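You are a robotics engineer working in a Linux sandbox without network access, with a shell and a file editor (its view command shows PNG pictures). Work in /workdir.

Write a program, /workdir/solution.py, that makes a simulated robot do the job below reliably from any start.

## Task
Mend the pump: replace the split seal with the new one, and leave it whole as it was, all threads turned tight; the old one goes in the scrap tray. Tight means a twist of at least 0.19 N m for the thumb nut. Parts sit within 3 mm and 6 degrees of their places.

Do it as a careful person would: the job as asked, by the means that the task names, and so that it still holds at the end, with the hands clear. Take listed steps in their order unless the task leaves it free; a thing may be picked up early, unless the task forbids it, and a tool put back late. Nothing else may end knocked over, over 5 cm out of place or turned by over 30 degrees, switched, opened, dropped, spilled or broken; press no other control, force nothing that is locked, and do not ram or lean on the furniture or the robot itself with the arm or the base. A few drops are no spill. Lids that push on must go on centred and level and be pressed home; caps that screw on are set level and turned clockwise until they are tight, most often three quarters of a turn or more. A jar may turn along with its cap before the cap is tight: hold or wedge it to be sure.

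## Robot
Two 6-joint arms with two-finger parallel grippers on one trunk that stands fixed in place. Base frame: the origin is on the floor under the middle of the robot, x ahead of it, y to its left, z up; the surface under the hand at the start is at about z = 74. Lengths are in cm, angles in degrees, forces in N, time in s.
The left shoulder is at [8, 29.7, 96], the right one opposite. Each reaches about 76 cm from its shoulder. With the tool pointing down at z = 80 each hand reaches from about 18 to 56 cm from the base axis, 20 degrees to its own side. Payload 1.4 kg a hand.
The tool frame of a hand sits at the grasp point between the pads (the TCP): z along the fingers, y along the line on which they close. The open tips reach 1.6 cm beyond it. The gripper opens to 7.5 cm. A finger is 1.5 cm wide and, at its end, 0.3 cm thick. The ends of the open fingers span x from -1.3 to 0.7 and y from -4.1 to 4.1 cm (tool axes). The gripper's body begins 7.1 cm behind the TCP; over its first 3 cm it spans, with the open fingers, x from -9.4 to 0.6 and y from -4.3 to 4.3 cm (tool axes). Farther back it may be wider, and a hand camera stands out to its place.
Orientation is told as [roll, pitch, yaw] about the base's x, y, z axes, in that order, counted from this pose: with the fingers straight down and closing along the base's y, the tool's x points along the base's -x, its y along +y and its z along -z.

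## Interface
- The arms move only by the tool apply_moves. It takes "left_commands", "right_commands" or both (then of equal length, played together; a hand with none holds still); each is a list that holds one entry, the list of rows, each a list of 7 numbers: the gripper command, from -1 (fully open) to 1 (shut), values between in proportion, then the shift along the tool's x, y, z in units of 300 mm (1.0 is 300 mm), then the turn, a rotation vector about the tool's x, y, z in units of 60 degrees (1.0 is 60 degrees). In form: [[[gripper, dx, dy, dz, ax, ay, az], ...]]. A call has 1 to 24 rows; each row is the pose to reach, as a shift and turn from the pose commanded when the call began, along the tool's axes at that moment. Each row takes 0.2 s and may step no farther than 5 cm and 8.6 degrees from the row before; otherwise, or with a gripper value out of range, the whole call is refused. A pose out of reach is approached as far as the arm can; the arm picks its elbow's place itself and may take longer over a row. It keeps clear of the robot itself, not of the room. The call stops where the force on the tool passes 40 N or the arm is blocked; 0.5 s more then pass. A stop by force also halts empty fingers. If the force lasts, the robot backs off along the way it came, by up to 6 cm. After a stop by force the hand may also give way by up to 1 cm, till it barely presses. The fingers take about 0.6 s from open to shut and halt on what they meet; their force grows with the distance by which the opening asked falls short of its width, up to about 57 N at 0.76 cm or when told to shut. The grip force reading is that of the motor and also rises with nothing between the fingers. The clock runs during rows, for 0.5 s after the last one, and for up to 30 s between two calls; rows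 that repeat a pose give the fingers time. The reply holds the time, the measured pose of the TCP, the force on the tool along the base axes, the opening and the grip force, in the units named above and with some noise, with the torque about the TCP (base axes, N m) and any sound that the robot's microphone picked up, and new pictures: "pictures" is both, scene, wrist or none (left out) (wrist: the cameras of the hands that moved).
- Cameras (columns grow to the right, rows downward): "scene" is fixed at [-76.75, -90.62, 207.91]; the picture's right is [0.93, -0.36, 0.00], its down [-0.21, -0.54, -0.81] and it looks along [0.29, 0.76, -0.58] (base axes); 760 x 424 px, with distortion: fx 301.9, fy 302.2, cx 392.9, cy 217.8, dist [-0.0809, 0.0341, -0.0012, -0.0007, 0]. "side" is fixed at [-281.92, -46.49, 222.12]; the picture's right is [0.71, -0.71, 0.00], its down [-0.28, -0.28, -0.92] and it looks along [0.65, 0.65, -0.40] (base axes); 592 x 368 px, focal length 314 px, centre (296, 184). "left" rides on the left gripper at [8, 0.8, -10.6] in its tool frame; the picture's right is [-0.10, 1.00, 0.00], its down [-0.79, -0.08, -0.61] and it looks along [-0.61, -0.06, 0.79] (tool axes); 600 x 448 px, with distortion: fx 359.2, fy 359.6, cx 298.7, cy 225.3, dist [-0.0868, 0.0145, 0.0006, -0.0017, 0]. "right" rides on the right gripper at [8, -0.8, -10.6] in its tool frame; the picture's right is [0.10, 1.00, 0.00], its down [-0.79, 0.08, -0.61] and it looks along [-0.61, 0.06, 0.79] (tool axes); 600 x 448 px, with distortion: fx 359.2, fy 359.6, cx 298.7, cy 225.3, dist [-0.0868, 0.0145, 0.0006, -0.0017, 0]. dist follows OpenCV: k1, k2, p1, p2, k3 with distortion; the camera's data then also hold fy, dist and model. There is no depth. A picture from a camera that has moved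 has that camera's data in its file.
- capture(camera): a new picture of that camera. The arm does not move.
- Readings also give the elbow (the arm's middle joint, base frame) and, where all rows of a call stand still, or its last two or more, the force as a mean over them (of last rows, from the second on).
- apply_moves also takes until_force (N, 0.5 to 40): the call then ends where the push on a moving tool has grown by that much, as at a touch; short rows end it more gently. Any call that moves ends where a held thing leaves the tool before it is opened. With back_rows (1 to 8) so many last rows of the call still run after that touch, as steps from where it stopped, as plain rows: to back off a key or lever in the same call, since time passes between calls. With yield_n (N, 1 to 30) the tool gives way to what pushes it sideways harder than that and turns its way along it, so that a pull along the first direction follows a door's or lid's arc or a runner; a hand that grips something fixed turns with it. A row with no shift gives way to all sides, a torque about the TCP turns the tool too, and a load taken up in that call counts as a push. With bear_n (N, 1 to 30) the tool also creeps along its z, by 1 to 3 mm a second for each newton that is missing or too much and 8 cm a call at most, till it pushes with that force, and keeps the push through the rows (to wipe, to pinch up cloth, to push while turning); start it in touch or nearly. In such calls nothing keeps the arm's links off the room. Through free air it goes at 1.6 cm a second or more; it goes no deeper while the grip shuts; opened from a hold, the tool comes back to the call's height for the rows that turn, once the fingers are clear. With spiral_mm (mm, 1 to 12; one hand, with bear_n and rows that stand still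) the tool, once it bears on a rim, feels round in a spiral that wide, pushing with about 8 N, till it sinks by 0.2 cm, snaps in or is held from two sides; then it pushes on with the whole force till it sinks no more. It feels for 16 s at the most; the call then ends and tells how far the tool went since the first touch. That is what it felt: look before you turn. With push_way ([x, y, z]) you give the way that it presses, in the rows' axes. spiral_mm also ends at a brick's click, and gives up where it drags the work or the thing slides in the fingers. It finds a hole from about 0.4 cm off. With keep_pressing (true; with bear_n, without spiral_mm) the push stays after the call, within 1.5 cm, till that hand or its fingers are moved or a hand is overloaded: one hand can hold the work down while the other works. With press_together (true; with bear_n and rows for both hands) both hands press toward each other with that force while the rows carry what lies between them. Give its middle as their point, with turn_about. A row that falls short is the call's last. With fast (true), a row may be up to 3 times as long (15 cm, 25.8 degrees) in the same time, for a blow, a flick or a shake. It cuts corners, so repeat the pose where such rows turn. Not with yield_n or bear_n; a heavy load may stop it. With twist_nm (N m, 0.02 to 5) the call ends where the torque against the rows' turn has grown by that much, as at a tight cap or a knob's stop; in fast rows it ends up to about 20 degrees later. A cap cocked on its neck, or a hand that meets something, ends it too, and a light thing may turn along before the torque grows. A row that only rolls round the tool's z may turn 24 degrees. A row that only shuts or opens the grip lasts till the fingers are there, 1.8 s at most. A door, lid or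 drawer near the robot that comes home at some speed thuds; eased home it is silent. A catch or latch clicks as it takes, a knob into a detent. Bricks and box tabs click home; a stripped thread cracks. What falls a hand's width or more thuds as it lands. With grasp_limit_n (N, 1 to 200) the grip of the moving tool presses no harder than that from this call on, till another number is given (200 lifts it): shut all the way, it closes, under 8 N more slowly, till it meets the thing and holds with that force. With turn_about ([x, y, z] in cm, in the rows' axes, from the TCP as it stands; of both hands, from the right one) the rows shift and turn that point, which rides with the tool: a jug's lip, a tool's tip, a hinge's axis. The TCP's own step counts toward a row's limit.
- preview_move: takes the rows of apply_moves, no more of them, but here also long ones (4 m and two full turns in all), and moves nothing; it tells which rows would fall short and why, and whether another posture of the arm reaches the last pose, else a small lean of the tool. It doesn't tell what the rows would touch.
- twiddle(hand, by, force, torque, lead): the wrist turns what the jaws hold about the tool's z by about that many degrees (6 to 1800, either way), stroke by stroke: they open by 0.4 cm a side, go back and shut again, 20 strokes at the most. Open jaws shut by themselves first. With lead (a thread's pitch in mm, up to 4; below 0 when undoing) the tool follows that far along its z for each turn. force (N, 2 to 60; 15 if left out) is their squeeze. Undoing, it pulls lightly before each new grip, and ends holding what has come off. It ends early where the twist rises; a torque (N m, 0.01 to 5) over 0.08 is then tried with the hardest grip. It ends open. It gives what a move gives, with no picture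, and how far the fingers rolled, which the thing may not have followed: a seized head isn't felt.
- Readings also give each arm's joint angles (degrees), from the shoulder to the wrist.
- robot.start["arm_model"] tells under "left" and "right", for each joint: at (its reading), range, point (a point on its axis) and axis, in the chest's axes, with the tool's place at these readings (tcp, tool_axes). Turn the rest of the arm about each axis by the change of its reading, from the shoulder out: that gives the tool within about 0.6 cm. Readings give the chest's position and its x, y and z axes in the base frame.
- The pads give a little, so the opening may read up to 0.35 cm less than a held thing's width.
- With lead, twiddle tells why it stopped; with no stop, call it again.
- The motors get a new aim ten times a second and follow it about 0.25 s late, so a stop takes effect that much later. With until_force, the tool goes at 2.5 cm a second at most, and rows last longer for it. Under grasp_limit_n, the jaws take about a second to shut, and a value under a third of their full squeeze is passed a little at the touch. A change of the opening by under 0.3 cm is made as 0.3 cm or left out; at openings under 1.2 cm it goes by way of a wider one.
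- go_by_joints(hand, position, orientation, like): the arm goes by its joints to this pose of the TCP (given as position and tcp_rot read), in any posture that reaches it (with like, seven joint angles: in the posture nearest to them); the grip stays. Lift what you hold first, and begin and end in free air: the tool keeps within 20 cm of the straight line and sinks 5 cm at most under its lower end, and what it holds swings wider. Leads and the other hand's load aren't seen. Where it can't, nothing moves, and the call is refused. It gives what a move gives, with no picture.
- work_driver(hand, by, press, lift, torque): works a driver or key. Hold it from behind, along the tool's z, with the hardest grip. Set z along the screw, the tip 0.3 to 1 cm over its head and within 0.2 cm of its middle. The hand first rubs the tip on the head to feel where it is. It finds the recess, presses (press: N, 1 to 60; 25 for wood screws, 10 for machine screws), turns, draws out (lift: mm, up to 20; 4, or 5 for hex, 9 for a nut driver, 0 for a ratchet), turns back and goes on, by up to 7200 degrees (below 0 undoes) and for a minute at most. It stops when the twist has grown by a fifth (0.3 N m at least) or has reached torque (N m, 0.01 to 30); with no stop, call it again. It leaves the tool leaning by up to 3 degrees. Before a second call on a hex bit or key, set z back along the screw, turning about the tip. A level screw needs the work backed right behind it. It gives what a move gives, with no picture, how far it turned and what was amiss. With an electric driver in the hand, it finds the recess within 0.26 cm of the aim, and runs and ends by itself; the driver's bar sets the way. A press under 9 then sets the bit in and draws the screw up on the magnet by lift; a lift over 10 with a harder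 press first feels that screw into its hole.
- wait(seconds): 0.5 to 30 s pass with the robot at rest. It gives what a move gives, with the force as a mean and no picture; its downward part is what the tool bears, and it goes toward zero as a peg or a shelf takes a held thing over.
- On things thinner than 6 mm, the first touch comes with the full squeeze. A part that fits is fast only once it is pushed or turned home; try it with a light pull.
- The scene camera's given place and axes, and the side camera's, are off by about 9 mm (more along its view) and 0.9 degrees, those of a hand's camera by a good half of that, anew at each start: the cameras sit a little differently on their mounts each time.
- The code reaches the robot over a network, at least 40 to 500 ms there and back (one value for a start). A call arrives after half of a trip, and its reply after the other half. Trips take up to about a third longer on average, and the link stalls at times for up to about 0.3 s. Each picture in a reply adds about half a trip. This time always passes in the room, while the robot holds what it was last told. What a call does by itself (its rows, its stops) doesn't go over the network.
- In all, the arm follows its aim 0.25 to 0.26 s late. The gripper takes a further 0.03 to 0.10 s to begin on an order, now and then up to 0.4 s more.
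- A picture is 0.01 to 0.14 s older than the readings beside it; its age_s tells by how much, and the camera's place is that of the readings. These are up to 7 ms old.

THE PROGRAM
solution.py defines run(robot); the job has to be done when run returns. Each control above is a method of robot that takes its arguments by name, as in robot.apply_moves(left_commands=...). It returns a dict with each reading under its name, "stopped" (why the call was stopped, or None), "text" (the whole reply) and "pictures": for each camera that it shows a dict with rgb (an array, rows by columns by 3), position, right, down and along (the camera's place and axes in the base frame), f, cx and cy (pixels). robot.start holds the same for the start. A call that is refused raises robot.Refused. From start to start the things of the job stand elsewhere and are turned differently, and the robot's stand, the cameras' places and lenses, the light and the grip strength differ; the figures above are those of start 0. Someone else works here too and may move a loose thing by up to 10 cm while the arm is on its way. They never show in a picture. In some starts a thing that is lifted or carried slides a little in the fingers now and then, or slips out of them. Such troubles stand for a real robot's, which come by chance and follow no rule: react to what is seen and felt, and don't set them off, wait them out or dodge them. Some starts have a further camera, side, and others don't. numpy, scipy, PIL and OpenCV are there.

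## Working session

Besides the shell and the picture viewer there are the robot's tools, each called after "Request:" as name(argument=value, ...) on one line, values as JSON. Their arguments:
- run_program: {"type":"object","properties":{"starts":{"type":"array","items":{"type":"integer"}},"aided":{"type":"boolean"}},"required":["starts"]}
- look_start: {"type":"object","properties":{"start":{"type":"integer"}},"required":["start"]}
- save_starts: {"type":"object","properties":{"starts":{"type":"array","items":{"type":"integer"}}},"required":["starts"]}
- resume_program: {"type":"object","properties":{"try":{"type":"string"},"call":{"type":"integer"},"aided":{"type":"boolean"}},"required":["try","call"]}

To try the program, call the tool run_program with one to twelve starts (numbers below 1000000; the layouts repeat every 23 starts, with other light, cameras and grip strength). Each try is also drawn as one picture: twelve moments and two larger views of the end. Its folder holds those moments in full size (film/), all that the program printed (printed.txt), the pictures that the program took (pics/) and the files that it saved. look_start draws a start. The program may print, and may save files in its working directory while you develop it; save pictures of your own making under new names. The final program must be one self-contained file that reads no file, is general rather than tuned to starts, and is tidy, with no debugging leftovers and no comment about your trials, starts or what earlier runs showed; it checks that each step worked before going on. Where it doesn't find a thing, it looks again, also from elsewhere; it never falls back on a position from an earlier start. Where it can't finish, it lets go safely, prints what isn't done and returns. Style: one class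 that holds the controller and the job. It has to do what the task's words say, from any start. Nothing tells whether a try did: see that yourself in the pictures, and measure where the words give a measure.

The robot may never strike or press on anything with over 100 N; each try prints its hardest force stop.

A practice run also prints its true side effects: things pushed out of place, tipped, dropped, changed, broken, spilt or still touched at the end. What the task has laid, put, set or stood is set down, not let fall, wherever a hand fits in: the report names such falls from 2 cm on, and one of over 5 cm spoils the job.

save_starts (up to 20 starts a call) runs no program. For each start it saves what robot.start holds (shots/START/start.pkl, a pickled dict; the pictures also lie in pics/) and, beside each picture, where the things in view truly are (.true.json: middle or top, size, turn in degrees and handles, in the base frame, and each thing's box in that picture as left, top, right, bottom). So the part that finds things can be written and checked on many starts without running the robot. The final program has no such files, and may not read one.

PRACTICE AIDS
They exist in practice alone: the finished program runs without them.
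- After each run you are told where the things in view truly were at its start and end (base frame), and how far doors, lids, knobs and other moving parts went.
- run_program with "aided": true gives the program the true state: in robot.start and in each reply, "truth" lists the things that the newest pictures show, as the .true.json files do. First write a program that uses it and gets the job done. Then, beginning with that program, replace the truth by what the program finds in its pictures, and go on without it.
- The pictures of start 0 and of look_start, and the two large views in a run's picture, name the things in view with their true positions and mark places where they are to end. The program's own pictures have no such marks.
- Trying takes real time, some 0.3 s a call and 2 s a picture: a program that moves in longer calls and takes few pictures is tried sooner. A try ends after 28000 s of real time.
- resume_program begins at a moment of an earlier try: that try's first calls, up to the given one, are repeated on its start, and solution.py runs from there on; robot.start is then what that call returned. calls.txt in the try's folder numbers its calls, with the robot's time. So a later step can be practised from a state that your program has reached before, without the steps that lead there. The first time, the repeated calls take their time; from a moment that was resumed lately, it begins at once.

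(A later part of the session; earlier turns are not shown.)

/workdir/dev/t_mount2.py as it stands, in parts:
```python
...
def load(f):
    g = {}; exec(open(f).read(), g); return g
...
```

```bash
cd /workdir && cat dev/l.sh && grep -v '^     truth' runs/052_start32/log.txt | tail -60 | cut -c1-170; grep '^     truth' runs/052_start32/log.txt | tail -8 | cut -c1-250
```

```text
#!/bin/bash
# l.sh RUN 'start pattern' N [truth filter]
awk -v p="$2" '$0~p{f=1} f' /workdir/runs/$1/log.txt | grep -v '^  File\|^    [a-z~]*[.( ~^]*.*\^\|Traceback' | sed 's/ Fz / F/; s/^ *//; s/ (the readings.*//; s/; the commanded.*//' | cut -c1-${W:-170} | head -${3:-60}
    spot left nut  Fz -0.3 w 7.44 v61 r0.65/1017
    spot left nut 18.73 13.52 0.03 -0.05 -0.08 0 0.37 75 Fz -2.8 w 7.44 v62 r0.62/412
    spot left nut 19.3 0.1 -0.01 -0.07 -0.09 0 0.39 75 Fz -1.4 w 7.44 v63 r0.66/955
    spot left nut  Fz -3.6 w 7.44 v64 r0.66/437
    spot left nut  Fz 1.6 w 7.44 v65 r0.68/452
    spot left nut 16.4 21.87 0.1 0.02 0.02 0 0.27 77 Fz -1.4 w 7.44 v66 r0.56/891
    spot left nut 19.12 8.06 0.07 -0.1 -0.09 0 0.36 76 Fz -1.1 w 7.44 v67 r0.58/706
    spot left nut 19.15 15.65 0.07 -0.04 -0.04 0 0.36 76 Fz -3.3 w 7.44 v68 r0.58/363
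    spot left nut 5.41 -11.54 1.1 0.02 0.04 0 0.48 70 Fz -3.0 w 7.44 v69 r0.56/602
    spot left nut  Fz -3.0 w 7.44 v70 r0.70/438
Setback: the left nut was not found.
>> left nut: None -> board call 149 t 283.1 left
    spot left nut  Fz 0.8 w 7.44 v72 r0.61/669
    spot left nut 19.81 16.06 -0.05 -0.06 -0.09 0 0.36 76 Fz -1.5 w 7.44 v73 r0.56/887
    spot left nut 18.99 15.82 -0.03 -0.02 0 0 0.33 74 Fz -0.4 w 7.44 v74 r0.54/838
    spot left nut -15.04 -4.32 -0.04 -0.02 0.06 0 0.29 65 Fz 1.7 w 7.44 v75 r0.63/819
    spot left nut  Fz -1.0 w 7.44 v76 r0.65/1017
    spot left nut 18.71 13.53 0.06 -0.03 -0.08 0 0.35 75 Fz -1.7 w 7.44 v77 r0.62/419
    spot left nut 19.28 0.08 0.03 -0.08 -0.09 0 0.36 75 Fz -3.3 w 7.44 v78 r0.66/951
    spot left nut  Fz -2.1 w 7.44 v79 r0.66/434
    spot left nut  Fz 0.5 w 7.44 v80 r0.68/436
    spot left nut -14.65 7.58 0.08 0 -0.01 0 0.22 64 Fz -0.7 w 7.44 v81 r0.56/889
    spot left nut 18.71 13.39 -0.03 -0.04 -0.03 0 0.34 62 Fz -0.6 w 7.44 v82 r0.57/709
    spot left nut 19.19 15.69 0.06 -0.04 -0.03 0 0.35 75 Fz -2.4 w 7.44 v83 r0.57/377
    spot left nut 20.46 13.35 0.18 0.03 -0.02 0 0.37 71 Fz -2.7 w 7.44 v84 r0.55/607
    spot left nut 6.17 -18.53 -0.02 -0.02 -0.01 0 0.25 56 Fz -2.0 w 7.44 v85 r0.71/450
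Setback: the left nut was not found.
>> left nut: None -> board call 180 t 333.0 left
    spot left nut  Fz 2.2 w 7.44 v87 r0.62/685
    spot left nut 19.8 16.08 -0.05 -0.07 -0.09 0 0.35 76 Fz -1.8 w 7.44 v88 r0.56/886
    spot left nut 18.72 7.33 -0.07 -0.01 -0.03 0 0.31 76 Fz -3.0 w 7.44 v89 r0.52/838
    spot left nut -15.07 3.25 -0.05 -0.03 0.04 0 0.25 73 Fz 1.2 w 7.44 v90 r0.63/841
    spot left nut  Fz -2.8 w 7.44 v91 r0.65/1017
    spot left nut 18.72 13.53 0.05 -0.04 -0.09 0.01 0.37 75 Fz -1.6 w 7.44 v92 r0.63/415
    spot left nut 19.29 0.07 0.04 -0.08 -0.11 0 0.38 75 Fz -3.0 w 7.44 v93 r0.67/951
    spot left nut  Fz -3.2 w 7.44 v94 r0.67/433
    spot left nut  Fz 1.1 w 7.44 v95 r0.69/435
    spot left nut -1.55 6.42 0.04 -0.08 0 0.01 0.35 59 Fz -3.6 w 7.44 v96 r0.56/889
    spot left nut 18.61 13.41 0.01 -0.04 -0.02 0 0.35 62 Fz -2.1 w 7.44 v97 r0.57/702
    spot left nut 19.19 15.65 0.1 -0.05 -0.04 0 0.36 75 Fz -1.1 w 7.44 v98 r0.59/370
    spot left nut 20.31 4.73 -0.02 0.01 0.02 0 0.35 73 Fz -2.4 w 7.44 v99 r0.55/595
    spot left nut 6.09 -18.55 -0.03 -0.03 -0.03 0 0.29 56 Fz -1.6 w 7.44 v100 r0.72/430
Setback: the left nut was not found.
Traceback (most recent call last):
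  File "solution.py", line 1797, in run
    d.mend()
    ~~~~~~^^
  File "solution.py", line 1683, in mend
    self.attempt(*steps[0][1:])
    ~~~~~~~~~~~~^^^^^^^^^^^^^^^
  File "solution.py", line 1746, in attempt
    r = super().attempt(*a); self.done += 1
  File "solution.py", line 1661, in attempt
    self.back_off()
    ~~~~~~~~~~~~~^^
  File "solution.py", line 1754, in back_off
    if self.fails > 5 or self.total > 12: raise RuntimeError('dev limit')
                                          ^^^^^^^^^^^^^^^^^^^^^^^^^^^^^^^
RuntimeError: dev limit

     truth new 5.7,-14.9,0.5; cylin 0,0,7.4; pisto 0,0,10.2; yoke 0,0,12.1 y-90; nut -22.3,47.6,0; nut 0,-4.5,13.4; split 0,0,3.7; block 0,0,7 y-90
     truth new 5.7,-14.9,0.5; cylin 0,0,7.4; pisto 0,0,10.2; yoke 0,0,12.1 y-90; nut -22.3,47.6,0; nut 0,-4.5,13.4; split 0,0,3.7; block 0,0,7 y-90
     truth new 5.7,-14.9,0.5; cylin 0,0,7.4; pisto 0,0,10.2; yoke 0,0,12.1 y-90; nut -22.3,47.6,0; nut 0,-4.5,13.4; split 0,0,3.7; block 0,0,7 y-90
     truth new 5.7,-14.9,0.5; cylin 0,0,7.4; pisto 0,0,10.2; yoke 0,0,12.1 y-90; nut -22.3,47.6,0; nut 0,-4.5,13.4; split 0,0,3.7; block 0,0,7 y-90
     truth new 5.7,-14.9,0.5; cylin 0,0,7.4; pisto 0,0,10.2; yoke 0,0,12.1 y-90; nut -22.3,47.6,0; nut 0,-4.5,13.4; split 0,0,3.7; block 0,0,7 y-90
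     truth new 5.7,-14.9,0.5; cylin 0,0,7.4; pisto 0,0,10.2; yoke 0,0,12.1 y-90; nut -22.3,47.6,0; nut 0,-4.5,13.4; split 0,0,3.7; block 0,0,7 y-90
     truth new 5.7,-14.9,0.5; cylin 0,0,7.4; pisto 0,0,10.2; yoke 0,0,12.1 y-90; nut -22.3,47.6,0; nut 0,-4.5,13.4; split 0,0,3.7; block 0,0,7 y-90
     truth new 5.7,-14.9,0.5; cylin 0,0,7.4; pisto 0,0,10.2; yoke 0,0,12.1 y-90; nut -22.3,47.6,0; nut 0,-4.5,13.4; split 0,0,3.7; block 0,0,7 y-90
```

View /workdir/runs/052_start32/film.png

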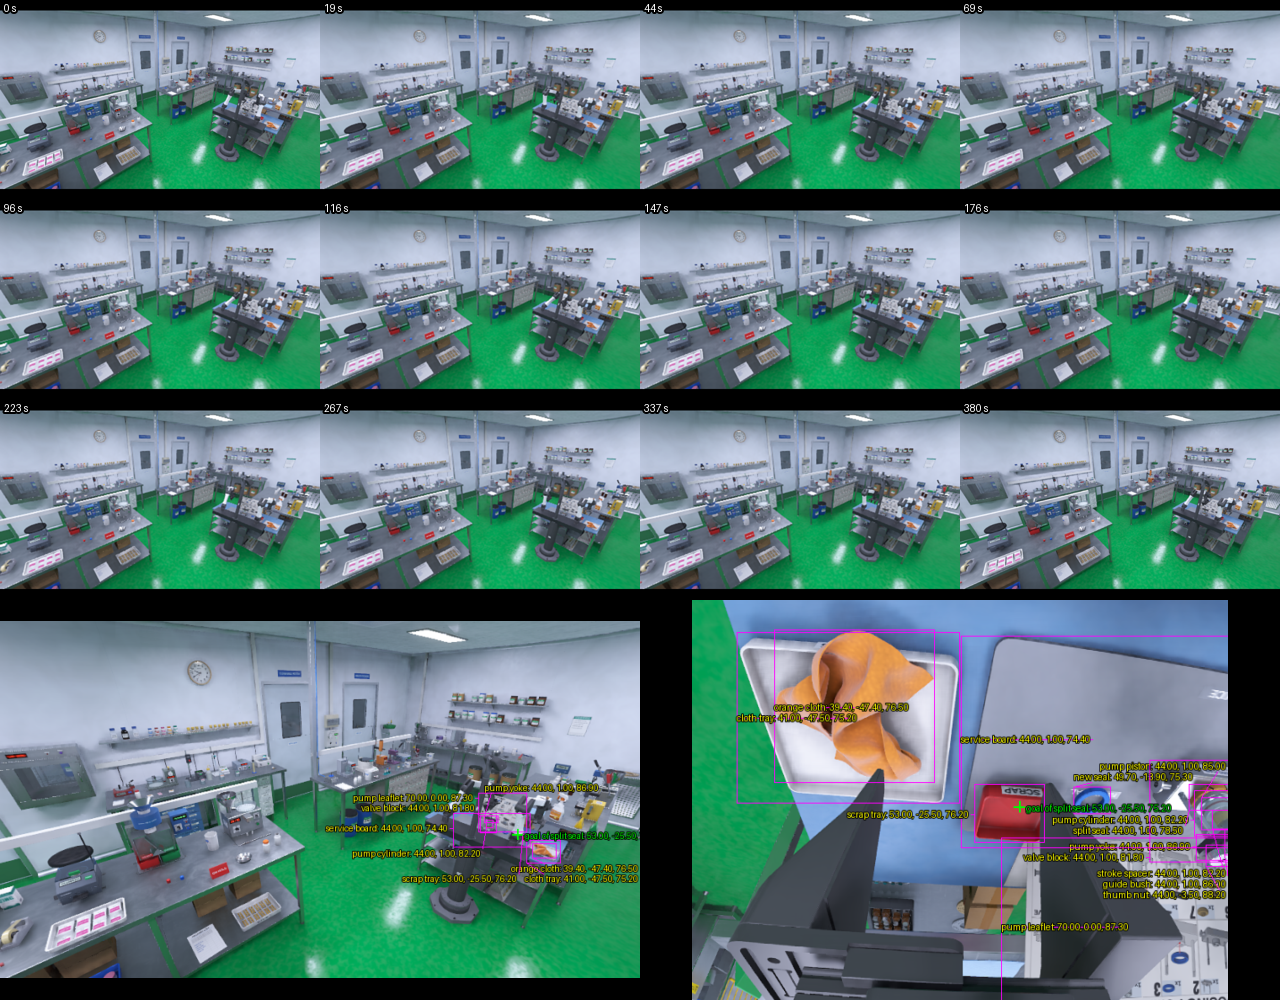

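```bash
cd /workdir && W=200 dev/l.sh 052_start32 '>> left nut' 50; grep -n 'thud\|sound' runs/052_start32/log.txt | head
```

```text
>> left nut: pump -> board call 17 t 26.8 left
left nut 0.01 4.48 12.58 0.19 -0.22 0 0.71 F0.8 w 3.81 v12 r0.59/538
left nut -0.01 4.5 12.64 0.17 0.45 0 0.69 F1.1 w 2.41 v13 r0.63/309
left nut -0.02 4.49 12.71 -0.17 0.25 0 0.71 F1.7 w 2.41 v14 r0.60/289
left nut -0.02 4.49 12.77 -0.27 0.27 0 0.74 F3.6 w 2.41 v15 r0.61/297
left nut -0.06 4.51 12.92 -0.44 -0.15 0 0.71 F-4.9 w 2.44 v16 r0.50/299
left nut -0.03 4.49 12.97 -0.35 0.24 0 0.72 F-5.6 w 2.44 v17 r0.57/299
left nut -0.03 4.49 13.02 -0.17 0.16 0 0.74 F-3.3 w 2.44 v18 r0.58/301
left nut -0.04 4.5 13.04 -0.38 0.1 0 0.71 F-2.0 w 2.44 v19 r0.59/295
left nut -0.02 4.49 13.1 -0.2 0.22 0 0.69 F-3.0 w 2.44 v20 r0.61/298
left nut -0.03 4.5 13.16 -0.36 0.32 0 0.71 F-6.4 w 2.44 v21 r0.59/302
left nut -0.02 4.5 13.22 -0.3 0.33 0 0.67 F-2.5 w 2.44 v22 r0.58/297
left nut -0.02 4.51 13.27 -0.69 0.43 0 0.68 F-5.3 w 2.44 v23 r0.59/295
held 0.4 4.09 16.97 -1.61 0.82 69.89 0.64 F-2.6 w 2.44 v24 r0.66/243
truth new 5.7,-14.9,0.5; cylin 0,0,7.4; pisto 0,0,10.2; yoke 0,0,12.1 y-90; nut 0.5,4.2,17.7 t2; split 0,0,3.7; block 0,0,7 y-90
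>> left nut: hand -> board call 50 t 124.1 left
[call 51 stopped: stopped in row 8 (left hand): the held thing left the tool
[call 51] heard: thud
Setback: the left nut slipped out of the fingers.
truth new 5.7,-14.9,0.5; cylin 0,0,7.4; pisto 0,0,10.2; yoke 0,0,12.1 y-90; nut -19.6,46.8,0.9 t47; split 0,0,3.7; block 0,0,7 y-90
truth new 5.7,-14.9,0.5; cylin 0,0,7.4; pisto 0,0,10.2; yoke 0,0,12.1 y-90; nut -22.3,47.6,0; nut 0,-4.5,13.4; split 0,0,3.7; block 0,0,7 y-90
>> left nut: None -> board call 56 t 133.1 left
spot left nut  F0.9 w 7.44 v27 r0.62/687
spot left nut 18.77 13.3 -0.04 -0.03 -0.04 0 0.36 76 F-2.5 w 7.44 v28 r0.56/885
spot left nut 18.73 7.33 -0.09 -0.02 -0.01 0 0.33 76 F-1.8 w 7.44 v29 r0.54/838
spot left nut -15.05 3.24 -0.1 -0.03 0.06 0 0.25 73 F0.8 w 7.44 v30 r0.62/844
spot left nut  F-1.8 w 7.44 v31 r0.65/1020
spot left nut 18.67 13.57 0.06 -0.03 -0.06 0 0.35 75 F-2.5 w 7.44 v32 r0.62/431
spot left nut 19.25 0.08 0.01 -0.08 -0.11 0 0.39 75 F-2.5 w 7.44 v33 r0.65/952
spot left nut  F0.4 w 7.44 v34 r0.67/436
spot left nut  F1.2 w 7.44 v35 r0.69/465
spot left nut 16.6 21.69 0.03 -0.05 -0.01 0 0.26 77 F-3.1 w 7.44 v36 r0.57/889
spot left nut 19.11 8.02 0.08 -0.09 -0.08 0 0.34 76 F-1.5 w 7.44 v37 r0.58/710
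spot left nut 19.18 15.67 0.06 0 -0.05 0 0.35 75 F-1.9 w 7.44 v38 r0.60/385
spot left nut 5.45 -11.47 1.13 0.03 0.08 0 0.48 70 F-3.6 w 7.44 v39 r0.55/602
spot left nut 6.09 -18.53 -0.06 -0.03 -0.01 0 0.25 56 F-1.7 w 7.44 v40 r0.71/433
Setback: the left nut was not found.
truth new 5.7,-14.9,0.5; cylin 0,0,7.4; pisto 0,0,10.2; yoke 0,0,12.1 y-90; nut -22.3,47.6,0; nut 0,-4.5,13.4; split 0,0,3.7; block 0,0,7 y-90
truth new 5.7,-14.9,0.5; cylin 0,0,7.4; pisto 0,0,10.2; yoke 0,0,12.1 y-90; nut -22.3,47.6,0; nut 0,-4.5,13.4; split 0,0,3.7; block 0,0,7 y-90
>> left nut: None -> board call 87 t 182.6 left
spot left nut  F0.9 w 7.44 v42 r0.62/669
spot left nut 19.78 16.1 -0.03 -0.06 -0.09 0 0.35 76 F-2.1 w 7.44 v43 r0.54/885
spot left nut 18.73 7.33 -0.08 -0.04 -0.04 0 0.33 76 F-1.9 w 7.44 v44 r0.51/829
spot left nut -15.04 3.24 -0.11 -0.03 0.06 0 0.26 73 F0.9 w 7.44 v45 r0.61/852
spot left nut  F0.1 w 7.44 v46 r0.65/1018
spot left nut 19.95 16.93 -0.09 -0.04 -0.08 0 0.37 75 F-1.3 w 7.44 v47 r0.63/424
spot left nut 19.28 0.11 0.02 -0.08 -0.11 0 0.39 75 F-0.7 w 7.44 v48 r0.66/956
spot left nut  F-1.9 w 7.44 v49 r0.66/435
spot left nut  F-0.4 w 7.44 v50 r0.67/469
spot left nut -14.63 7.53 0.04 -0.02 -0.02 0 0.23 67 F-2.2 w 7.44 v51 r0.54/889
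33:   [call 51] heard: thud
```

```bash
cd /workdir && grep -n 'Setback\|^>>' runs/052_start24/log.txt | cut -c1-120
```

```text
4:>> new seal: None -> board call 3 t 4.4 left
8:>> scrap tray: None -> board call 7 t 13.1 left
12:>> left nut: pump -> board call 11 t 18.9 left
26:>> left nut: hand -> board call 42 t 111.4 left
30:>> right nut: pump -> board call 49 t 123.1 left
45:>> right nut: hand -> board call 82 t 219.4 left
49:>> yoke: pump -> board call 90 t 233.3 left
50:Setback: the yoke was not gripped.
53:>> yoke: pump -> board call 101 t 247.8 left
56:>> yoke: hand -> board call 111 t 259.2 left
60:>> cylinder: pump -> board call 118 t 269.2 left
63:>> cylinder: hand -> board call 128 t 285.4 left
67:>> old seal: pump -> board call 136 t 296.0 left
90:>> old seal: hand -> board call 184 t 368.2 left
94:>> new seal: board -> pump call 192 t 381.9 left
102:>> new seal: hand -> pump call 201 t 394.4 left
124:>> new seal: loose -> pump call 229 t 422.9 left
147:>> cylinder: board -> pump call 279 t 485.9 left
155:>> cylinder: hand -> pump call 288 t 498.5 left
176:>> yoke: board -> pump call 312 t 528.6 left
184:>> yoke: hand -> pump call 321 t 541.9 left
253:Setback: the yoke does not go on.
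257:>> yoke: hand -> pump call 405 t 626.9 left
327:Setback: the yoke does not go on.
331:>> yoke: hand -> pump call 489 t 708.1 left
401:Setback: the yoke does not go on.
405:>> yoke: hand -> pump call 577 t 793.4 left
466:Setback: the yoke does not go on.
470:>> yoke: hand -> pump call 655 t 870.8 left
484:>> right nut: board -> pump call 672 t 889.4 left
494:Setback: the right nut slipped out of the fingers.
498:>> right nut: None -> pump call 685 t 907.2 left
503:>> right nut: board -> pump call 691 t 917.8 left
511:>> right nut: hand -> pump call 700 t 930.6 left
524:>> right nut: loose -> pump call 715 t 951.0 left
538:>> left nut: board -> pump call 740 t 1031.4 left
546:>> left nut: hand -> pump call 749 t 1045.3 left
561:>> left nut: loose -> pump call 764 t 1063.7 left
605:>> old seal: board -> tray call 839 t 1224.3 left
615:>> old seal: hand -> tray call 853 t 1247.2 right
```

```bash
cd /workdir && sed -n '176,256p' runs/052_start24/log.txt | sed 's/ Fz / F/; s/^ *//' | cut -c1-200
```

```text
>> yoke: board -> pump call 312 t 528.6 left
locate yoke 6.68 17.04 -0.01 0.08 0.04 -0.68 0.85 186 F1.0 w 5.5 v118 r0.44/162
locate yoke 6.67 16.88 0.01 0.32 0.11 -0.66 0.87 186 F0.9 w 5.5 v119 X0.53/99
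pick -0.07 -0.08 -1.47 F0.9 w 5.5 v119 X0.53/99
locate yoke 6.71 16.83 0.02 0.37 0.11 -0.69 0.83 185 F2.0 w 5.5 v120 X0.54/61
pick 0.11 0.06 -0.01 F2.0 w 5.5 v120 X0.54/61
held 6.63 16.83 2.29 0.31 0.43 -0.82 0.82 F-2.0 w 3.36 v121 X0.48/100
truth new -0.1,0,3.7; cylin 0,0,7.4; pisto 0.1,0,10.2 t1; yoke 6.6,17.2,2.7 y-90; nut -3.1,27,0.8; nut -3.4,21.1,0.8; split -4.4,-11.5,0.5; block 0,0,7 y-90
>> yoke: hand -> pump call 321 t 541.9 left
sits 20.66 0 0.45 1.02 F-2.0 w 3.36 v121 X0.48/100
held -0.13 -0.02 16.63 -0.06 -0.11 0.15 0.82 F0.5 w 3.36 v122 r0.47/321
held -0.07 0.19 15.78 -0.03 0.13 0.1 0.79 F0.3 w 3.36 v123 r0.42/287
sits 20.8 0 0.43 1 F0.3 w 3.36 v123 r0.42/287
held -0.05 0.11 14.8 0.09 0.14 -0.01 0.79 F0.8 w 3.36 v124 r0.45/291
line 0.17 -0.18 0.01 0.8 F0.8 w 3.36 v124 r0.45/291
v125 reg False q 0.36 n 275 step [-0.01 -0.02  0.   -0.03  0.    0.17]
v125 reg True q 0.51 n 226 step [-0.16 -0.74  0.03  0.06 -0.07 -0.58]
held -0.07 -0.61 14.82 -0.27 0.03 -0.39 0.8 F-1.1 w 3.36 v125 r0.51/226
line 0.19 0.55 0.39 0.82 F-1.1 w 3.36 v125 r0.51/226
held 0 -0.1 14.78 1.04 -0.04 0.14 0.82 F-1.4 w 3.36 v126 r0.41/290
line 0.12 0.04 -0.14 0.78 F-1.4 w 3.36 v126 r0.41/290
held 0.26 -0.24 14.99 0.89 -0.53 -0.17 0.82 F-1.4 w 3.36 v127 r0.42/271
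line -0.11 0.16 0.18 0.99 F-1.4 w 3.36 v127 r0.42/271
held 0.12 -0.05 14.99 1.3 -0.15 -0.06 0.83 F-2.6 w 3.36 v128 r0.39/277
line 0.03 -0.02 0.06 0.99 F-2.6 w 3.36 v128 r0.39/277
held 0.08 -0.13 14.07 1.02 1.26 -0.09 0.8 F1.4 w 3.36 v129 r0.39/307
v130 reg False q 0.37 n 313 step [ 0.01  0.    0.02  0.05 -0.06  0.04]
held 0.18 -0.21 13.95 -0.1 1.46 0.14 0.78 F4.3 w 3.36 v130 r0.40/313
held 0.18 -0.21 13.96 -0.12 1.92 0.11 0.79 F4.7 w 3.36 v131 r0.40/313
sits 18.28 -0.01 0.43 1.02 F-1.4 w 3.36 v131 r0.40/313
held 0.26 -0.23 14.76 -0.21 -0.1 -0.03 0.84 F0.3 w 3.36 v132 r0.42/281
line -0.2 0.27 0.03 0.76 F0.3 w 3.36 v132 r0.42/281
held 0.15 -0.08 14.75 -0.09 0.13 0.09 0.8 F-0.5 w 3.36 v133 r0.44/284
line -0.09 0.12 -0.09 0.75 F-0.5 w 3.36 v133 r0.44/284
held 0.06 -0.04 14.79 0.1 0.26 -0.32 0.8 F-2.4 w 3.36 v134 r0.43/285
line 0.01 0.07 0.32 0.79 F-2.4 w 3.36 v134 r0.43/285
held 0.04 -0.04 14.06 0.61 1.4 -0.27 0.78 F3.0 w 3.36 v135 r0.42/306
held 0.08 -0.11 14.02 0.11 1.75 -0.38 0.76 F2.4 w 3.36 v136 r0.41/311
held 0.09 -0.12 14.02 -0.03 2.21 -0.39 0.78 F4.0 w 3.36 v137 r0.43/309
sits 16.99 -0.01 0.43 1.02 F-1.3 w 3.36 v137 r0.43/309
held 0.24 -0.05 14.94 -0.21 -0.32 0.1 0.76 F-0.3 w 3.36 v138 r0.44/282
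line -0.17 -0.05 -0.1 0.94 F-0.3 w 3.36 v138 r0.44/282
held 0.18 -0.1 14.95 -0.49 0.05 0.03 0.8 F-1.0 w 3.36 v139 r0.42/283
line -0.12 -0.01 -0.03 0.95 F-1.0 w 3.36 v139 r0.42/283
held 0.06 -0.08 14.95 -0.58 0.22 0.1 0.8 F-0.8 w 3.36 v140 r0.45/284
line 0.01 -0.02 -0.1 0.95 F-0.8 w 3.36 v140 r0.45/284
held -0.05 -0.06 14.04 0.13 1.53 0.02 0.76 F2.6 w 3.36 v141 r0.45/307
held -0.02 -0.05 14.08 0.09 1.89 0.08 0.76 F3.6 w 3.36 v142 r0.46/306
held -0.02 -0.07 14.07 0.16 2.36 0.01 0.76 F4.7 w 3.36 v143 r0.44/305
sits 16.38 -0.01 0.42 1.02 F-2.4 w 3.36 v143 r0.44/305
held 0.12 -0.13 15.03 -0.35 -0.31 -0.1 0.76 F-0.1 w 3.36 v144 r0.43/284
line 0 0.26 0.1 1.03 F-0.1 w 3.36 v144 r0.43/284
held 0.09 0 15.04 0.26 -0.4 -0.04 0.77 F-2.3 w 3.36 v145 r0.44/281
line 0.03 0.12 0.04 1.04 F-2.3 w 3.36 v145 r0.44/281
held 0.09 -0.01 15.06 0.28 -0.48 -0.1 0.77 F-2.6 w 3.36 v146 r0.44/281
line 0.03 0.13 0.1 1.06 F-2.6 w 3.36 v146 r0.44/281
held 0.1 0.02 15.07 0.44 -0.51 -0.2 0.8 F-0.6 w 3.36 v147 r0.45/281
line 0.01 0.1 0.2 1.07 F-0.6 w 3.36 v147 r0.45/281
held 0.12 0.06 15.08 0.67 -0.48 0.02 0.81 F-0.6 w 3.36 v148 r0.43/282
line 0 0.06 -0.02 1.08 F-0.6 w 3.36 v148 r0.43/282
held 0.06 0.05 14.15 0.62 1.06 0.03 0.8 F1.4 w 3.36 v149 r0.44/303
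held 0.14 0.03 14.12 0.18 1.53 0.1 0.8 F3.7 w 3.36 v150 r0.44/302
held 0.12 -0.04 14.11 0.29 1.94 -0.1 0.79 F5.9 w 3.36 v151 r0.41/309
sits 15.01 -0.02 0.42 1.02 F-2.9 w 3.36 v151 r0.41/309
held 0.13 -0.16 14.76 -0.08 -0.28 -0.07 0.81 F0.5 w 3.36 v152 r0.44/290
line -0.1 0.22 0.07 0.76 F0.5 w 3.36 v152 r0.44/290
held 0.12 -0.07 14.72 0.21 -0.35 -0.18 0.82 F-1.3 w 3.36 v153 r0.45/286
line -0.09 0.13 0.18 0.72 F-1.3 w 3.36 v153 r0.45/286
held 0.11 -0.08 14.71 0.55 -0.37 -0.09 0.84 F-0.5 w 3.36 v154 r0.44/288
line -0.08 0.15 0.09 0.71 F-0.5 w 3.36 v154 r0.44/288
held 0.11 -0.09 14.7 0.58 -0.38 -0.13 0.84 F-0.7 w 3.36 v155 r0.44/288
line -0.08 0.15 0.13 0.7 F-0.7 w 3.36 v155 r0.44/288
held 0.05 -0.03 14.68 0.92 -0.27 0.07 0.84 F-1.4 w 3.36 v156 r0.45/282
line -0.03 0.1 -0.07 0.68 F-1.4 w 3.36 v156 r0.45/282
held -0.02 0 14.08 0.87 0.95 -0.03 0.78 F1.6 w 3.36 v157 r0.42/307
held 0 0 14.09 0.65 1.22 0.04 0.79 F3.5 w 3.36 v158 r0.43/305
held 0.01 0 14.1 0.55 1.9 0.07 0.79 F5.4 w 3.36 v159 r0.43/303
Setback: the yoke does not go on.
truth new -0.1,0,3.7; cylin 0,0.1,7.4; pisto 0,0.1,10.2 t1; yoke 0.2,0.8,15.2 y-90 t1; nut -3.2,27,0.8; nut -3.5,21.1,0.8; split -4.5,-11.5,0.5; block 0,0,7 y-90
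held -0.08 -0.16 16.71 0.48 1.21 -0.08 0.82 F-2.2 w 3.36 v161 r0.42/312
truth new -0.1,0,3.7; cylin 0,0.1,7.4; pisto 0,0.1,10.2 t1; yoke 0.1,0.8,17.1 y-90 t2; nut -3.2,27,0.8; nut -3.5,21.1,0.8; split -4.5,-11.5,0.5; block 0,0,7 y-90
```

```bash
cd /workdir && sed -n '49,56p;466,503p' runs/052_start24/log.txt | sed 's/ Fz / F/; s/^ *//' | cut -c1-200; cat dev/show.py; cat dev/an20.py
```

```text
>> yoke: pump -> board call 90 t 233.3 left
Setback: the yoke was not gripped.
truth new 5.6,-12.6,0.5; cylin 0,0,7.4; pisto 0,0,10.2; yoke 0,0,12.1 y-89; nut -3.1,27,0.8; nut -3.4,21.1,0.8; split 0,0,3.7; block 0,0,7 y-90
truth new 5.6,-12.6,0.5; cylin 0,0,7.4; pisto 0,0,10.2; yoke 0,0,12.1 y-89; nut -3.1,27,0.8; nut -3.4,21.1,0.8; split 0,0,3.7; block 0,0,7 y-90
>> yoke: pump -> board call 101 t 247.8 left
held -0.22 0.15 16.87 -0.03 0.34 -0.15 0.83 F-2.6 w 3.39 v48 r0.59/287
truth new 5.6,-12.6,0.5; cylin 0,0,7.4; pisto 0,0,10.2; yoke -0.2,0.1,17.4 y-90; nut -3.1,27,0.8; nut -3.4,21.1,0.8; split 0,0,3.7; block 0,0,7 y-90
>> yoke: hand -> board call 111 t 259.2 left
Setback: the yoke does not go on.
truth new -0.1,0,3.7; cylin 0,0.1,7.4; pisto 0,0.1,10.2 t1; yoke 0,0.3,15 y-91 t1; nut -3.2,27,0.8; nut -3.5,21.1,0.8; split -4.5,-11.5,0.5; block 0,0,7 y-90
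held -0.05 0.08 16.74 -0.05 0.85 -0.98 0.82 F-2.7 w 3.36 v280 r0.53/293
truth new -0.1,0,3.7; cylin 0,0.1,7.4; pisto 0,0.1,10.2 t1; yoke 0,0.2,17.2 y-91 t1; nut -3.2,27,0.8; nut -3.5,21.1,0.8; split -4.5,-11.5,0.5; block 0,0,7 y-90
>> yoke: hand -> pump call 655 t 870.8 left
sits 12.58 -0.01 0.39 0.95 F-2.7 w 3.36 v280 r0.53/293
held 0.1 -0.2 16.89 0.06 -0.28 -0.15 0.82 F-0.8 w 3.36 v281 r0.51/284
held -0.1 0.05 15.96 0.21 0.02 0.2 0.81 F-0.2 w 3.36 v282 r0.55/286
sits 12.64 -0.01 0.4 0.96 F-0.2 w 3.36 v282 r0.55/286
held 0.1 0.04 15.09 -0.31 -0.24 0.11 0.83 F-0.2 w 3.36 v283 r0.51/281
line 0.06 -0.13 -0.11 1.09 F-0.2 w 3.36 v283 r0.51/281
held 0.2 -0.13 15.08 -0.47 -0.49 0.05 0.82 F-1.4 w 3.36 v284 r0.48/284
line -0.05 0.04 -0.05 1.08 F-1.4 w 3.36 v284 r0.48/284
held 0 0.02 13.86 0.25 1.46 -0.19 0.83 F0.7 w 3.36 v285 r0.55/305
held -0.07 0.05 13.45 0.4 1.96 -0.38 0.79 F0.9 w 3.36 v286 r0.56/302
held -0.02 -0.07 11.66 0.05 0.2 -0.51 0.74 F0.4 w 3.36 v287 r0.49/354
yoke -0.05 -0.14 11.7 1.27 -0.32 -0.68 0.73 F-1.0 w 5.18 v288 r0.48/390
truth new -0.1,0,3.7; cylin 0,0.1,7.4; pisto 0,0.1,10.2 t1; yoke 0,0.1,12.1 y-90; nut -3.2,27,0.8; nut -3.5,21.1,0.8; split -4.5,-11.5,0.5; block 0,0,7 y-90
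>> right nut: board -> pump call 672 t 889.4 left
v289 reg False q 0.52 n 124 step [ 0.56  0.06  0.19 -0.78 -0.18  0.23]
locate right nut -3.87 20.4 -0.39 -0.03 0.03 -59.94 0.53 72 F2.4 w 4.77 v289 X0.52/124
v290 reg False q 0.63 n 98 step [ 0.6   0.06  0.23 -0.71 -0.26 -0.16]
locate right nut -3.85 20.47 -0.31 -0.01 0.11 -59.93 0.52 74 F1.2 w 4.77 v290 X0.63/98
pick 0.03 0.01 -1.56 F1.2 w 4.77 v290 X0.63/98
v291 reg False q 0.73 n 55 step [ 0.61 -0.07  0.21 -0.58 -0.09 -0.1 ]
locate right nut -3.81 20.49 -0.26 0.11 0.09 -59.93 0.51 75 F3.2 w 4.77 v291 X0.73/55
pick 0.03 -0.02 0.01 F3.2 w 4.77 v291 X0.73/55
[call 680 stopped: stopped in row 4 (left hand): the held thing left the tool; the commanded pose is now the measured one]
Setback: the right nut slipped out of the fingers.
truth new -0.1,0,3.7; cylin 0,0.1,7.4; pisto 0,0.1,10.2 t1; yoke 0,0.1,12.1 y-90; nut -3.2,27,0.8; nut -3.5,21.4,0.8; split -4.5,-11.5,0.5; block 0,0,7 y-90
v292 reg False q 0.57 n 109 step [ 0.51 -0.01  0.17 -0.6  -0.42  0.18]
truth new -0.1,0,3.7; cylin 0,0.1,7.4; pisto 0,0.1,10.2 t1; yoke 0,0.1,12.1 y-90; nut -3.2,27,0.8; nut -3.5,21.4,0.8; split -4.5,-11.5,0.5; block 0,0,7 y-90
>> right nut: None -> pump call 685 t 907.2 left
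spot right nut  F1.4 w 7.49 v294 r0.63/986
spot right nut -3.14 21.01 -0.36 0.07 0.09 0.01 0.65 69 F-2.4 w 7.49 v295 r0.53/450
locate right nut -2.02 21.37 -0.97 -0.02 0.04 0.01 0.42 70 F1.2 w 7.49 v296 r0.62/983
truth new -0.1,0,3.7; cylin 0,0.1,7.4; pisto 0,0.1,10.2 t1; yoke 0,0.1,12.1 y-90; nut -3.2,27,0.8; nut -3.5,21.4,0.8; split -4.5,-11.5,0.5; block 0,0,7 y-90
>> right nut: board -> pump call 691 t 917.8 left
import sys,pickle,numpy as np,cv2,glob
# show.py run cols scale crop(u0,u1,v0,v1|all) ids... ; rotated upright
run,cols,sc,crop=sys.argv[1],int(sys.argv[2]),float(sys.argv[3]),sys.argv[4]
ids=[]
for a in sys.argv[5:]:
    ids+=list(range(int(a.split('-')[0]),int(a.split('-')[1])+1)) if '-' in a else [int(a)]
u0,u1,v0,v1=(0,600,0,448) if crop=='all' else map(int,crop.split(','))
ims=[]
for k in ids:
    try: d=pickle.load(open(f'runs/{run}/v{k:03d}.pkl','rb'))
    except FileNotFoundError: continue
    im=cv2.resize(np.ascontiguousarray(cv2.imdecode(d['png'],1)[v0:v1,u0:u1,::-1]),None,fx=sc,fy=sc,interpolation=cv2.INTER_CUBIC if sc>1 else cv2.INTER_AREA)
    import os
    for uv,q,Q in ([] if os.environ.get('RAW') else d['fits']):
        for p,a in zip(uv,q):
            x,y=((p-(u0,v0)+.5)*sc-.5).round().astype(int)
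            if 0<=x<im.shape[1] and 0<=y<im.shape[0]: im[y:y+1+(sc>1.5),x:x+1+(sc>1.5)]=(0,255,0) if a>.3 else (0,0,255)
    im=np.ascontiguousarray(im[::-1,::-1]);cv2.putText(im,str(k),(3,14),0,.5,(0,255,255),1);ims.append(im)
while len(ims)%cols: ims.append(ims[0]*0)
cv2.imwrite('pics/s.png',np.vstack([np.hstack(ims[i:i+cols]) for i in range(0,len(ims),cols)]))
import glob,re,numpy as np
rows=[]
for r in sorted(glob.glob('runs/0[345]*_start*')):
    if r<'runs/036' or not glob.glob(r+'/log.txt'): continue
    cur=None;seq=None
    for l in open(r+'/log.txt'):
        w=l.split()
        if l.startswith('>>'):
            cur=l[3:].split(':')[0] if 'hand -> pump' in l and ('nut' in l or 'yoke' in l) else None; seq=None
        elif cur and w and w[0]=='line': seq=None; armed=True
        elif cur and w and w[0]=='held' and float(w[3])<14.3:
            y0={'left nut':4.5,'right nut':-4.5,'yoke':0}[cur]
            p=(float(w[1]),round(float(w[2])-y0,2),float(w[3]))
            if seq is None: seq=[]; rows.append((r[5:],cur,seq))
            seq.append(p)
for cur in ('right nut','left nut','yoke'):
    R=[x for x in rows if x[1]==cur]
    ok=lambda s:next((i for i,p in enumerate(s) if p[2]<13.65),None)
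    print(cur,len(R),'went on at lowering 0/1/2/never:',[sum(ok(s)==k for _,_,s in R) for k in (0,1,2,None)])
    print('  first on :',' '.join('(%g %g)'%s[0][:2] for _,_,s in R if ok(s)==0))
    print('  later on :',' '.join('(%g %g %g>%d)'%(*s[0],ok(s)) for _,_,s in R if ok(s)))
    print('  never    :',' '.join('%s(%g %g)'%(r.split('t')[-1],*s[0][:2]) for r,_,s in R if ok(s) is None and np.hypot(*s[0][:2])<.25))
```

```bash
cd /workdir && python3 dev/show.py 052_start24 3 1 all 117 122 123 124 125 283 && grep -n 'truth' runs/052_start24/log.txt | sed -n '14,26p' | cut -c1-130
```

```text
89:     truth new 5.6,-12.6,0.5; cylin -2.9,13,3.2; pisto -2.9,13,6 t1; yoke 6.6,17.2,0.5 y-90; nut -3.1,27,0.8; nut -3.4,21.1,0.8
93:     truth new 5.6,-12.6,0.5; cylin -2.9,13,3.2; pisto -2.9,13,6 t1; yoke 6.6,17.2,0.5 y-90; nut -3.1,27,0.8; nut -3.4,21.1,0.8
101:     truth new 5.6,-12.6,2.9; cylin -2.9,13,3.2; pisto -2.9,13,6 t1; yoke 6.6,17.2,0.5 y-90; nut -3.1,27,0.8; nut -3.4,21.1,0.
123:     truth new 0,0.1,5.3; cylin -2.9,13,3.2; pisto -2.9,13,6 t1; yoke 6.6,17.2,0.5 y-90; nut -3.1,27,0.8; nut -3.4,21.1,0.8; s
146:     truth new -0.1,0,3.7; cylin -2.9,13,3.2; pisto -2.9,13,6 t1; yoke 6.6,17.2,0.5 y-90; nut -3.1,27,0.8; nut -3.4,21.1,0.8; 
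154:     truth new -0.1,0,3.7; cylin -3.3,13.5,7.1 t1; pisto -3.2,13.5,9.9 t2; yoke 6.6,17.2,0.5 y-90; nut -3.1,27,0.8; nut -3.4,2
175:     truth new -0.1,0,3.7; cylin 0,0,7.4; pisto 0.1,0,10.2 t1; yoke 6.6,17.2,0.5 y-90; nut -3.1,27,0.8; nut -3.4,21.1,0.8; spl
183:     truth new -0.1,0,3.7; cylin 0,0,7.4; pisto 0.1,0,10.2 t1; yoke 6.6,17.2,2.7 y-90; nut -3.1,27,0.8; nut -3.4,21.1,0.8; spl
254:     truth new -0.1,0,3.7; cylin 0,0.1,7.4; pisto 0,0.1,10.2 t1; yoke 0.2,0.8,15.2 y-90 t1; nut -3.2,27,0.8; nut -3.5,21.1,0.8
256:     truth new -0.1,0,3.7; cylin 0,0.1,7.4; pisto 0,0.1,10.2 t1; yoke 0.1,0.8,17.1 y-90 t2; nut -3.2,27,0.8; nut -3.5,21.1,0.8
328:     truth new -0.1,0,3.7; cylin 0,0.1,7.4; pisto 0,0.1,10.2 t1; yoke -0.1,0.7,15.1 y-90 t2; nut -3.2,27,0.8; nut -3.5,21.1,0.
330:     truth new -0.1,0,3.7; cylin 0,0.1,7.4; pisto 0,0.1,10.2 t1; yoke -0.2,0.8,17.2 y-90 t2; nut -3.2,27,0.8; nut -3.5,21.1,0.
402:     truth new -0.1,0,3.7; cylin 0,0.1,7.4; pisto 0,0.1,10.2 t1; yoke 0.2,0.5,15.2 y-90 t1; nut -3.2,27,0.8; nut -3.5,21.1,0.8
```

View /workdir/pics/s.png

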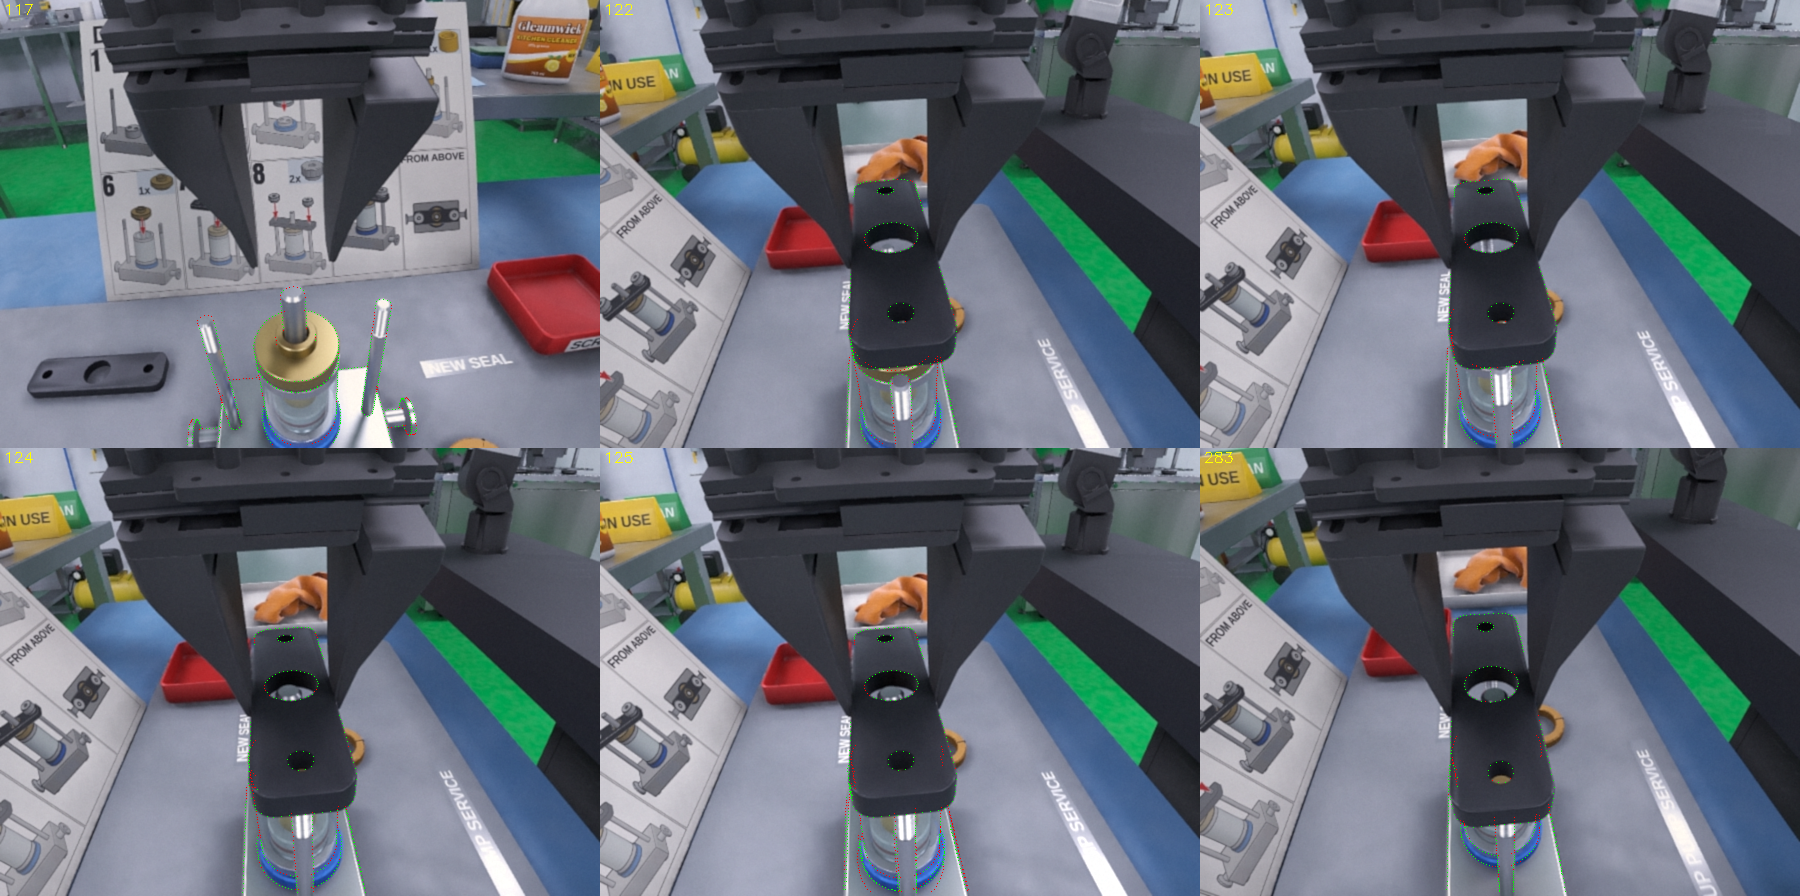

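```bash
cd /workdir && python3 dev/show.py 052_start24 4 3 230,380,0,280 122 123 124 283 && python3 - <<'E'
import pickle,numpy as np
np.set_printoptions(precision=2,suppress=True,linewidth=200)
for k in list(range(115,128))+[280,281,282,283]:
    d=pickle.load(open(f'runs/052_start24/v{k:03d}.pkl','rb'))
    m=d['meta']; r=m.get('reg')
    y=[t for t in m['truth'] if t['name']=='pump yoke']
    print(k,m['angles'],r and (r[0],round(r[1],2),r[2],r[3]),np.sqrt(np.diag(m['cov0'])), y and y[0]['centre'])
E
```

```text
115 [30.48 23.57 93.37 51.92 99.58 29.4 ] (True, np.float64(0.62), 476, array([-0.  , -0.01,  0.  ,  0.02, -0.03,  0.04])) [0.04 0.03 0.04 0.11 0.15 0.15] [45.6, 28.2, 75.3]
116 [30.56 21.21 96.89 49.02 99.56 29.35] (True, np.float64(0.63), 481, array([-0.04, -0.01, -0.02, -0.04,  0.08,  0.04])) [0.06 0.06 0.05 0.16 0.18 0.19] [45.6, 28.2, 75.3]
117 [30.5  19.77 89.56 57.73 99.46 29.28] (True, np.float64(0.59), 391, array([-0.01,  0.02, -0.02,  0.02, -0.02,  0.04])) [0.07 0.07 0.06 0.19 0.21 0.22] [45.6, 28.2, 75.3]
118 [ -0.83  39.5   93.96  48.94  70.44 -91.48] (True, np.float64(0.44), 162, array([ 0.23, -0.05, -0.01, -0.26,  0.12, -0.29])) [0.23 0.18 0.13 0.38 0.44 0.44] [45.6, 28.2, 75.3]
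119 [ -0.62  41.11  95.28  46.24  70.73 -91.35] (False, np.float64(0.53), 99, array([ 0.02,  0.02, -0.01, -0.05,  0.08, -0.03])) [0.13 0.17 0.12 0.34 0.43 0.36] [45.6, 28.2, 75.3]
120 [ -0.56  43.02  95.78  44.31  70.22 -91.11] (False, np.float64(0.54), 61, array([-0.03,  0.02, -0.02,  0.03,  0.05,  0.05])) [0.13 0.17 0.12 0.35 0.43 0.37] [45.6, 28.2, 75.3]
121 [ -0.49  40.41  94.33  48.38  70.22 -91.13] (False, np.float64(0.48), 100, array([-0.08,  0.  ,  0.02,  0.03, -0.05,  0.23])) [0.13 0.16 0.12 0.35 0.43 0.37] [45.6, 28.2, 77.5]
122 [ 26.25  21.07  89.73  62.07  72.12 -62.06] (True, np.float64(0.47), 321, array([ 0.05,  0.06, -0.02, -0.03, -0.16,  0.3 ])) [0.14 0.14 0.06 0.19 0.18 0.51] [38.9, 11.0, 92.0]
123 [ 25.78  21.65  90.9   60.79  71.91 -62.74] (True, np.float64(0.42), 287, array([-0.07, -0.04,  0.  , -0.02, -0.05,  0.09])) [0.04 0.06 0.06 0.18 0.15 0.38] [38.9, 11.2, 91.1]
124 [ 25.96  22.15  92.45  58.81  72.1  -62.67] (True, np.float64(0.45), 291, array([ 0.02, -0.02,  0.  , -0.01, -0.1 , -0.  ])) [0.05 0.06 0.06 0.17 0.15 0.34] [39.0, 11.2, 90.2]
125 [ 25.8   22.14  92.46  58.5   71.92 -62.65] (True, np.float64(0.51), 226, array([-0.16, -0.74,  0.03,  0.06, -0.07, -0.58])) [0.19 0.2  0.05 0.16 0.13 1.92] [39.1, 11.1, 90.2]
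126 [ 25.66  22.14  92.4   58.99  73.27 -62.58] (True, np.float64(0.41), 290, array([-0.01, -0.05,  0.  , -0.02, -0.01,  0.  ])) [0.04 0.06 0.05 0.17 0.13 0.45] [39.1, 11.6, 90.1]
127 [ 25.7   22.14  91.95  58.93  73.32 -62.88] (True, np.float64(0.42), 271, array([-0.01, -0.01,  0.01,  0.  ,  0.01, -0.01])) [0.03 0.05 0.05 0.17 0.12 0.32] [39.4, 11.5, 90.3]
280 [ 28.37  25.28  83.47  68.02  77.98 -61.49] (True, np.float64(0.53), 293, array([-0.  , -0.01, -0.01, -0.01, -0.01, -0.02])) [0.03 0.07 0.07 0.24 0.13 0.28] [39.1, 11.2, 92.0]
281 [ 28.77  24.75  83.95  66.92  78.45 -60.28] (True, np.float64(0.51), 284, array([ 0.04, -0.01, -0.01,  0.16, -0.02,  0.02])) [0.04 0.08 0.07 0.24 0.14 0.25] [39.3, 11.1, 92.1]
282 [ 28.82  24.79  85.91  65.33  78.66 -60.11] (True, np.float64(0.55), 286, array([-0.01,  0.04, -0.02,  0.06, -0.01, -0.07])) [0.04 0.08 0.07 0.25 0.15 0.23] [39.0, 11.3, 91.2]
283 [ 28.69  25.27  87.18  63.41  78.43 -60.4 ] (True, np.float64(0.51), 281, array([ 0.  ,  0.03, -0.01,  0.03, -0.03,  0.02])) [0.04 0.08 0.07 0.27 0.15 0.22] [39.2, 11.2, 90.4]
```

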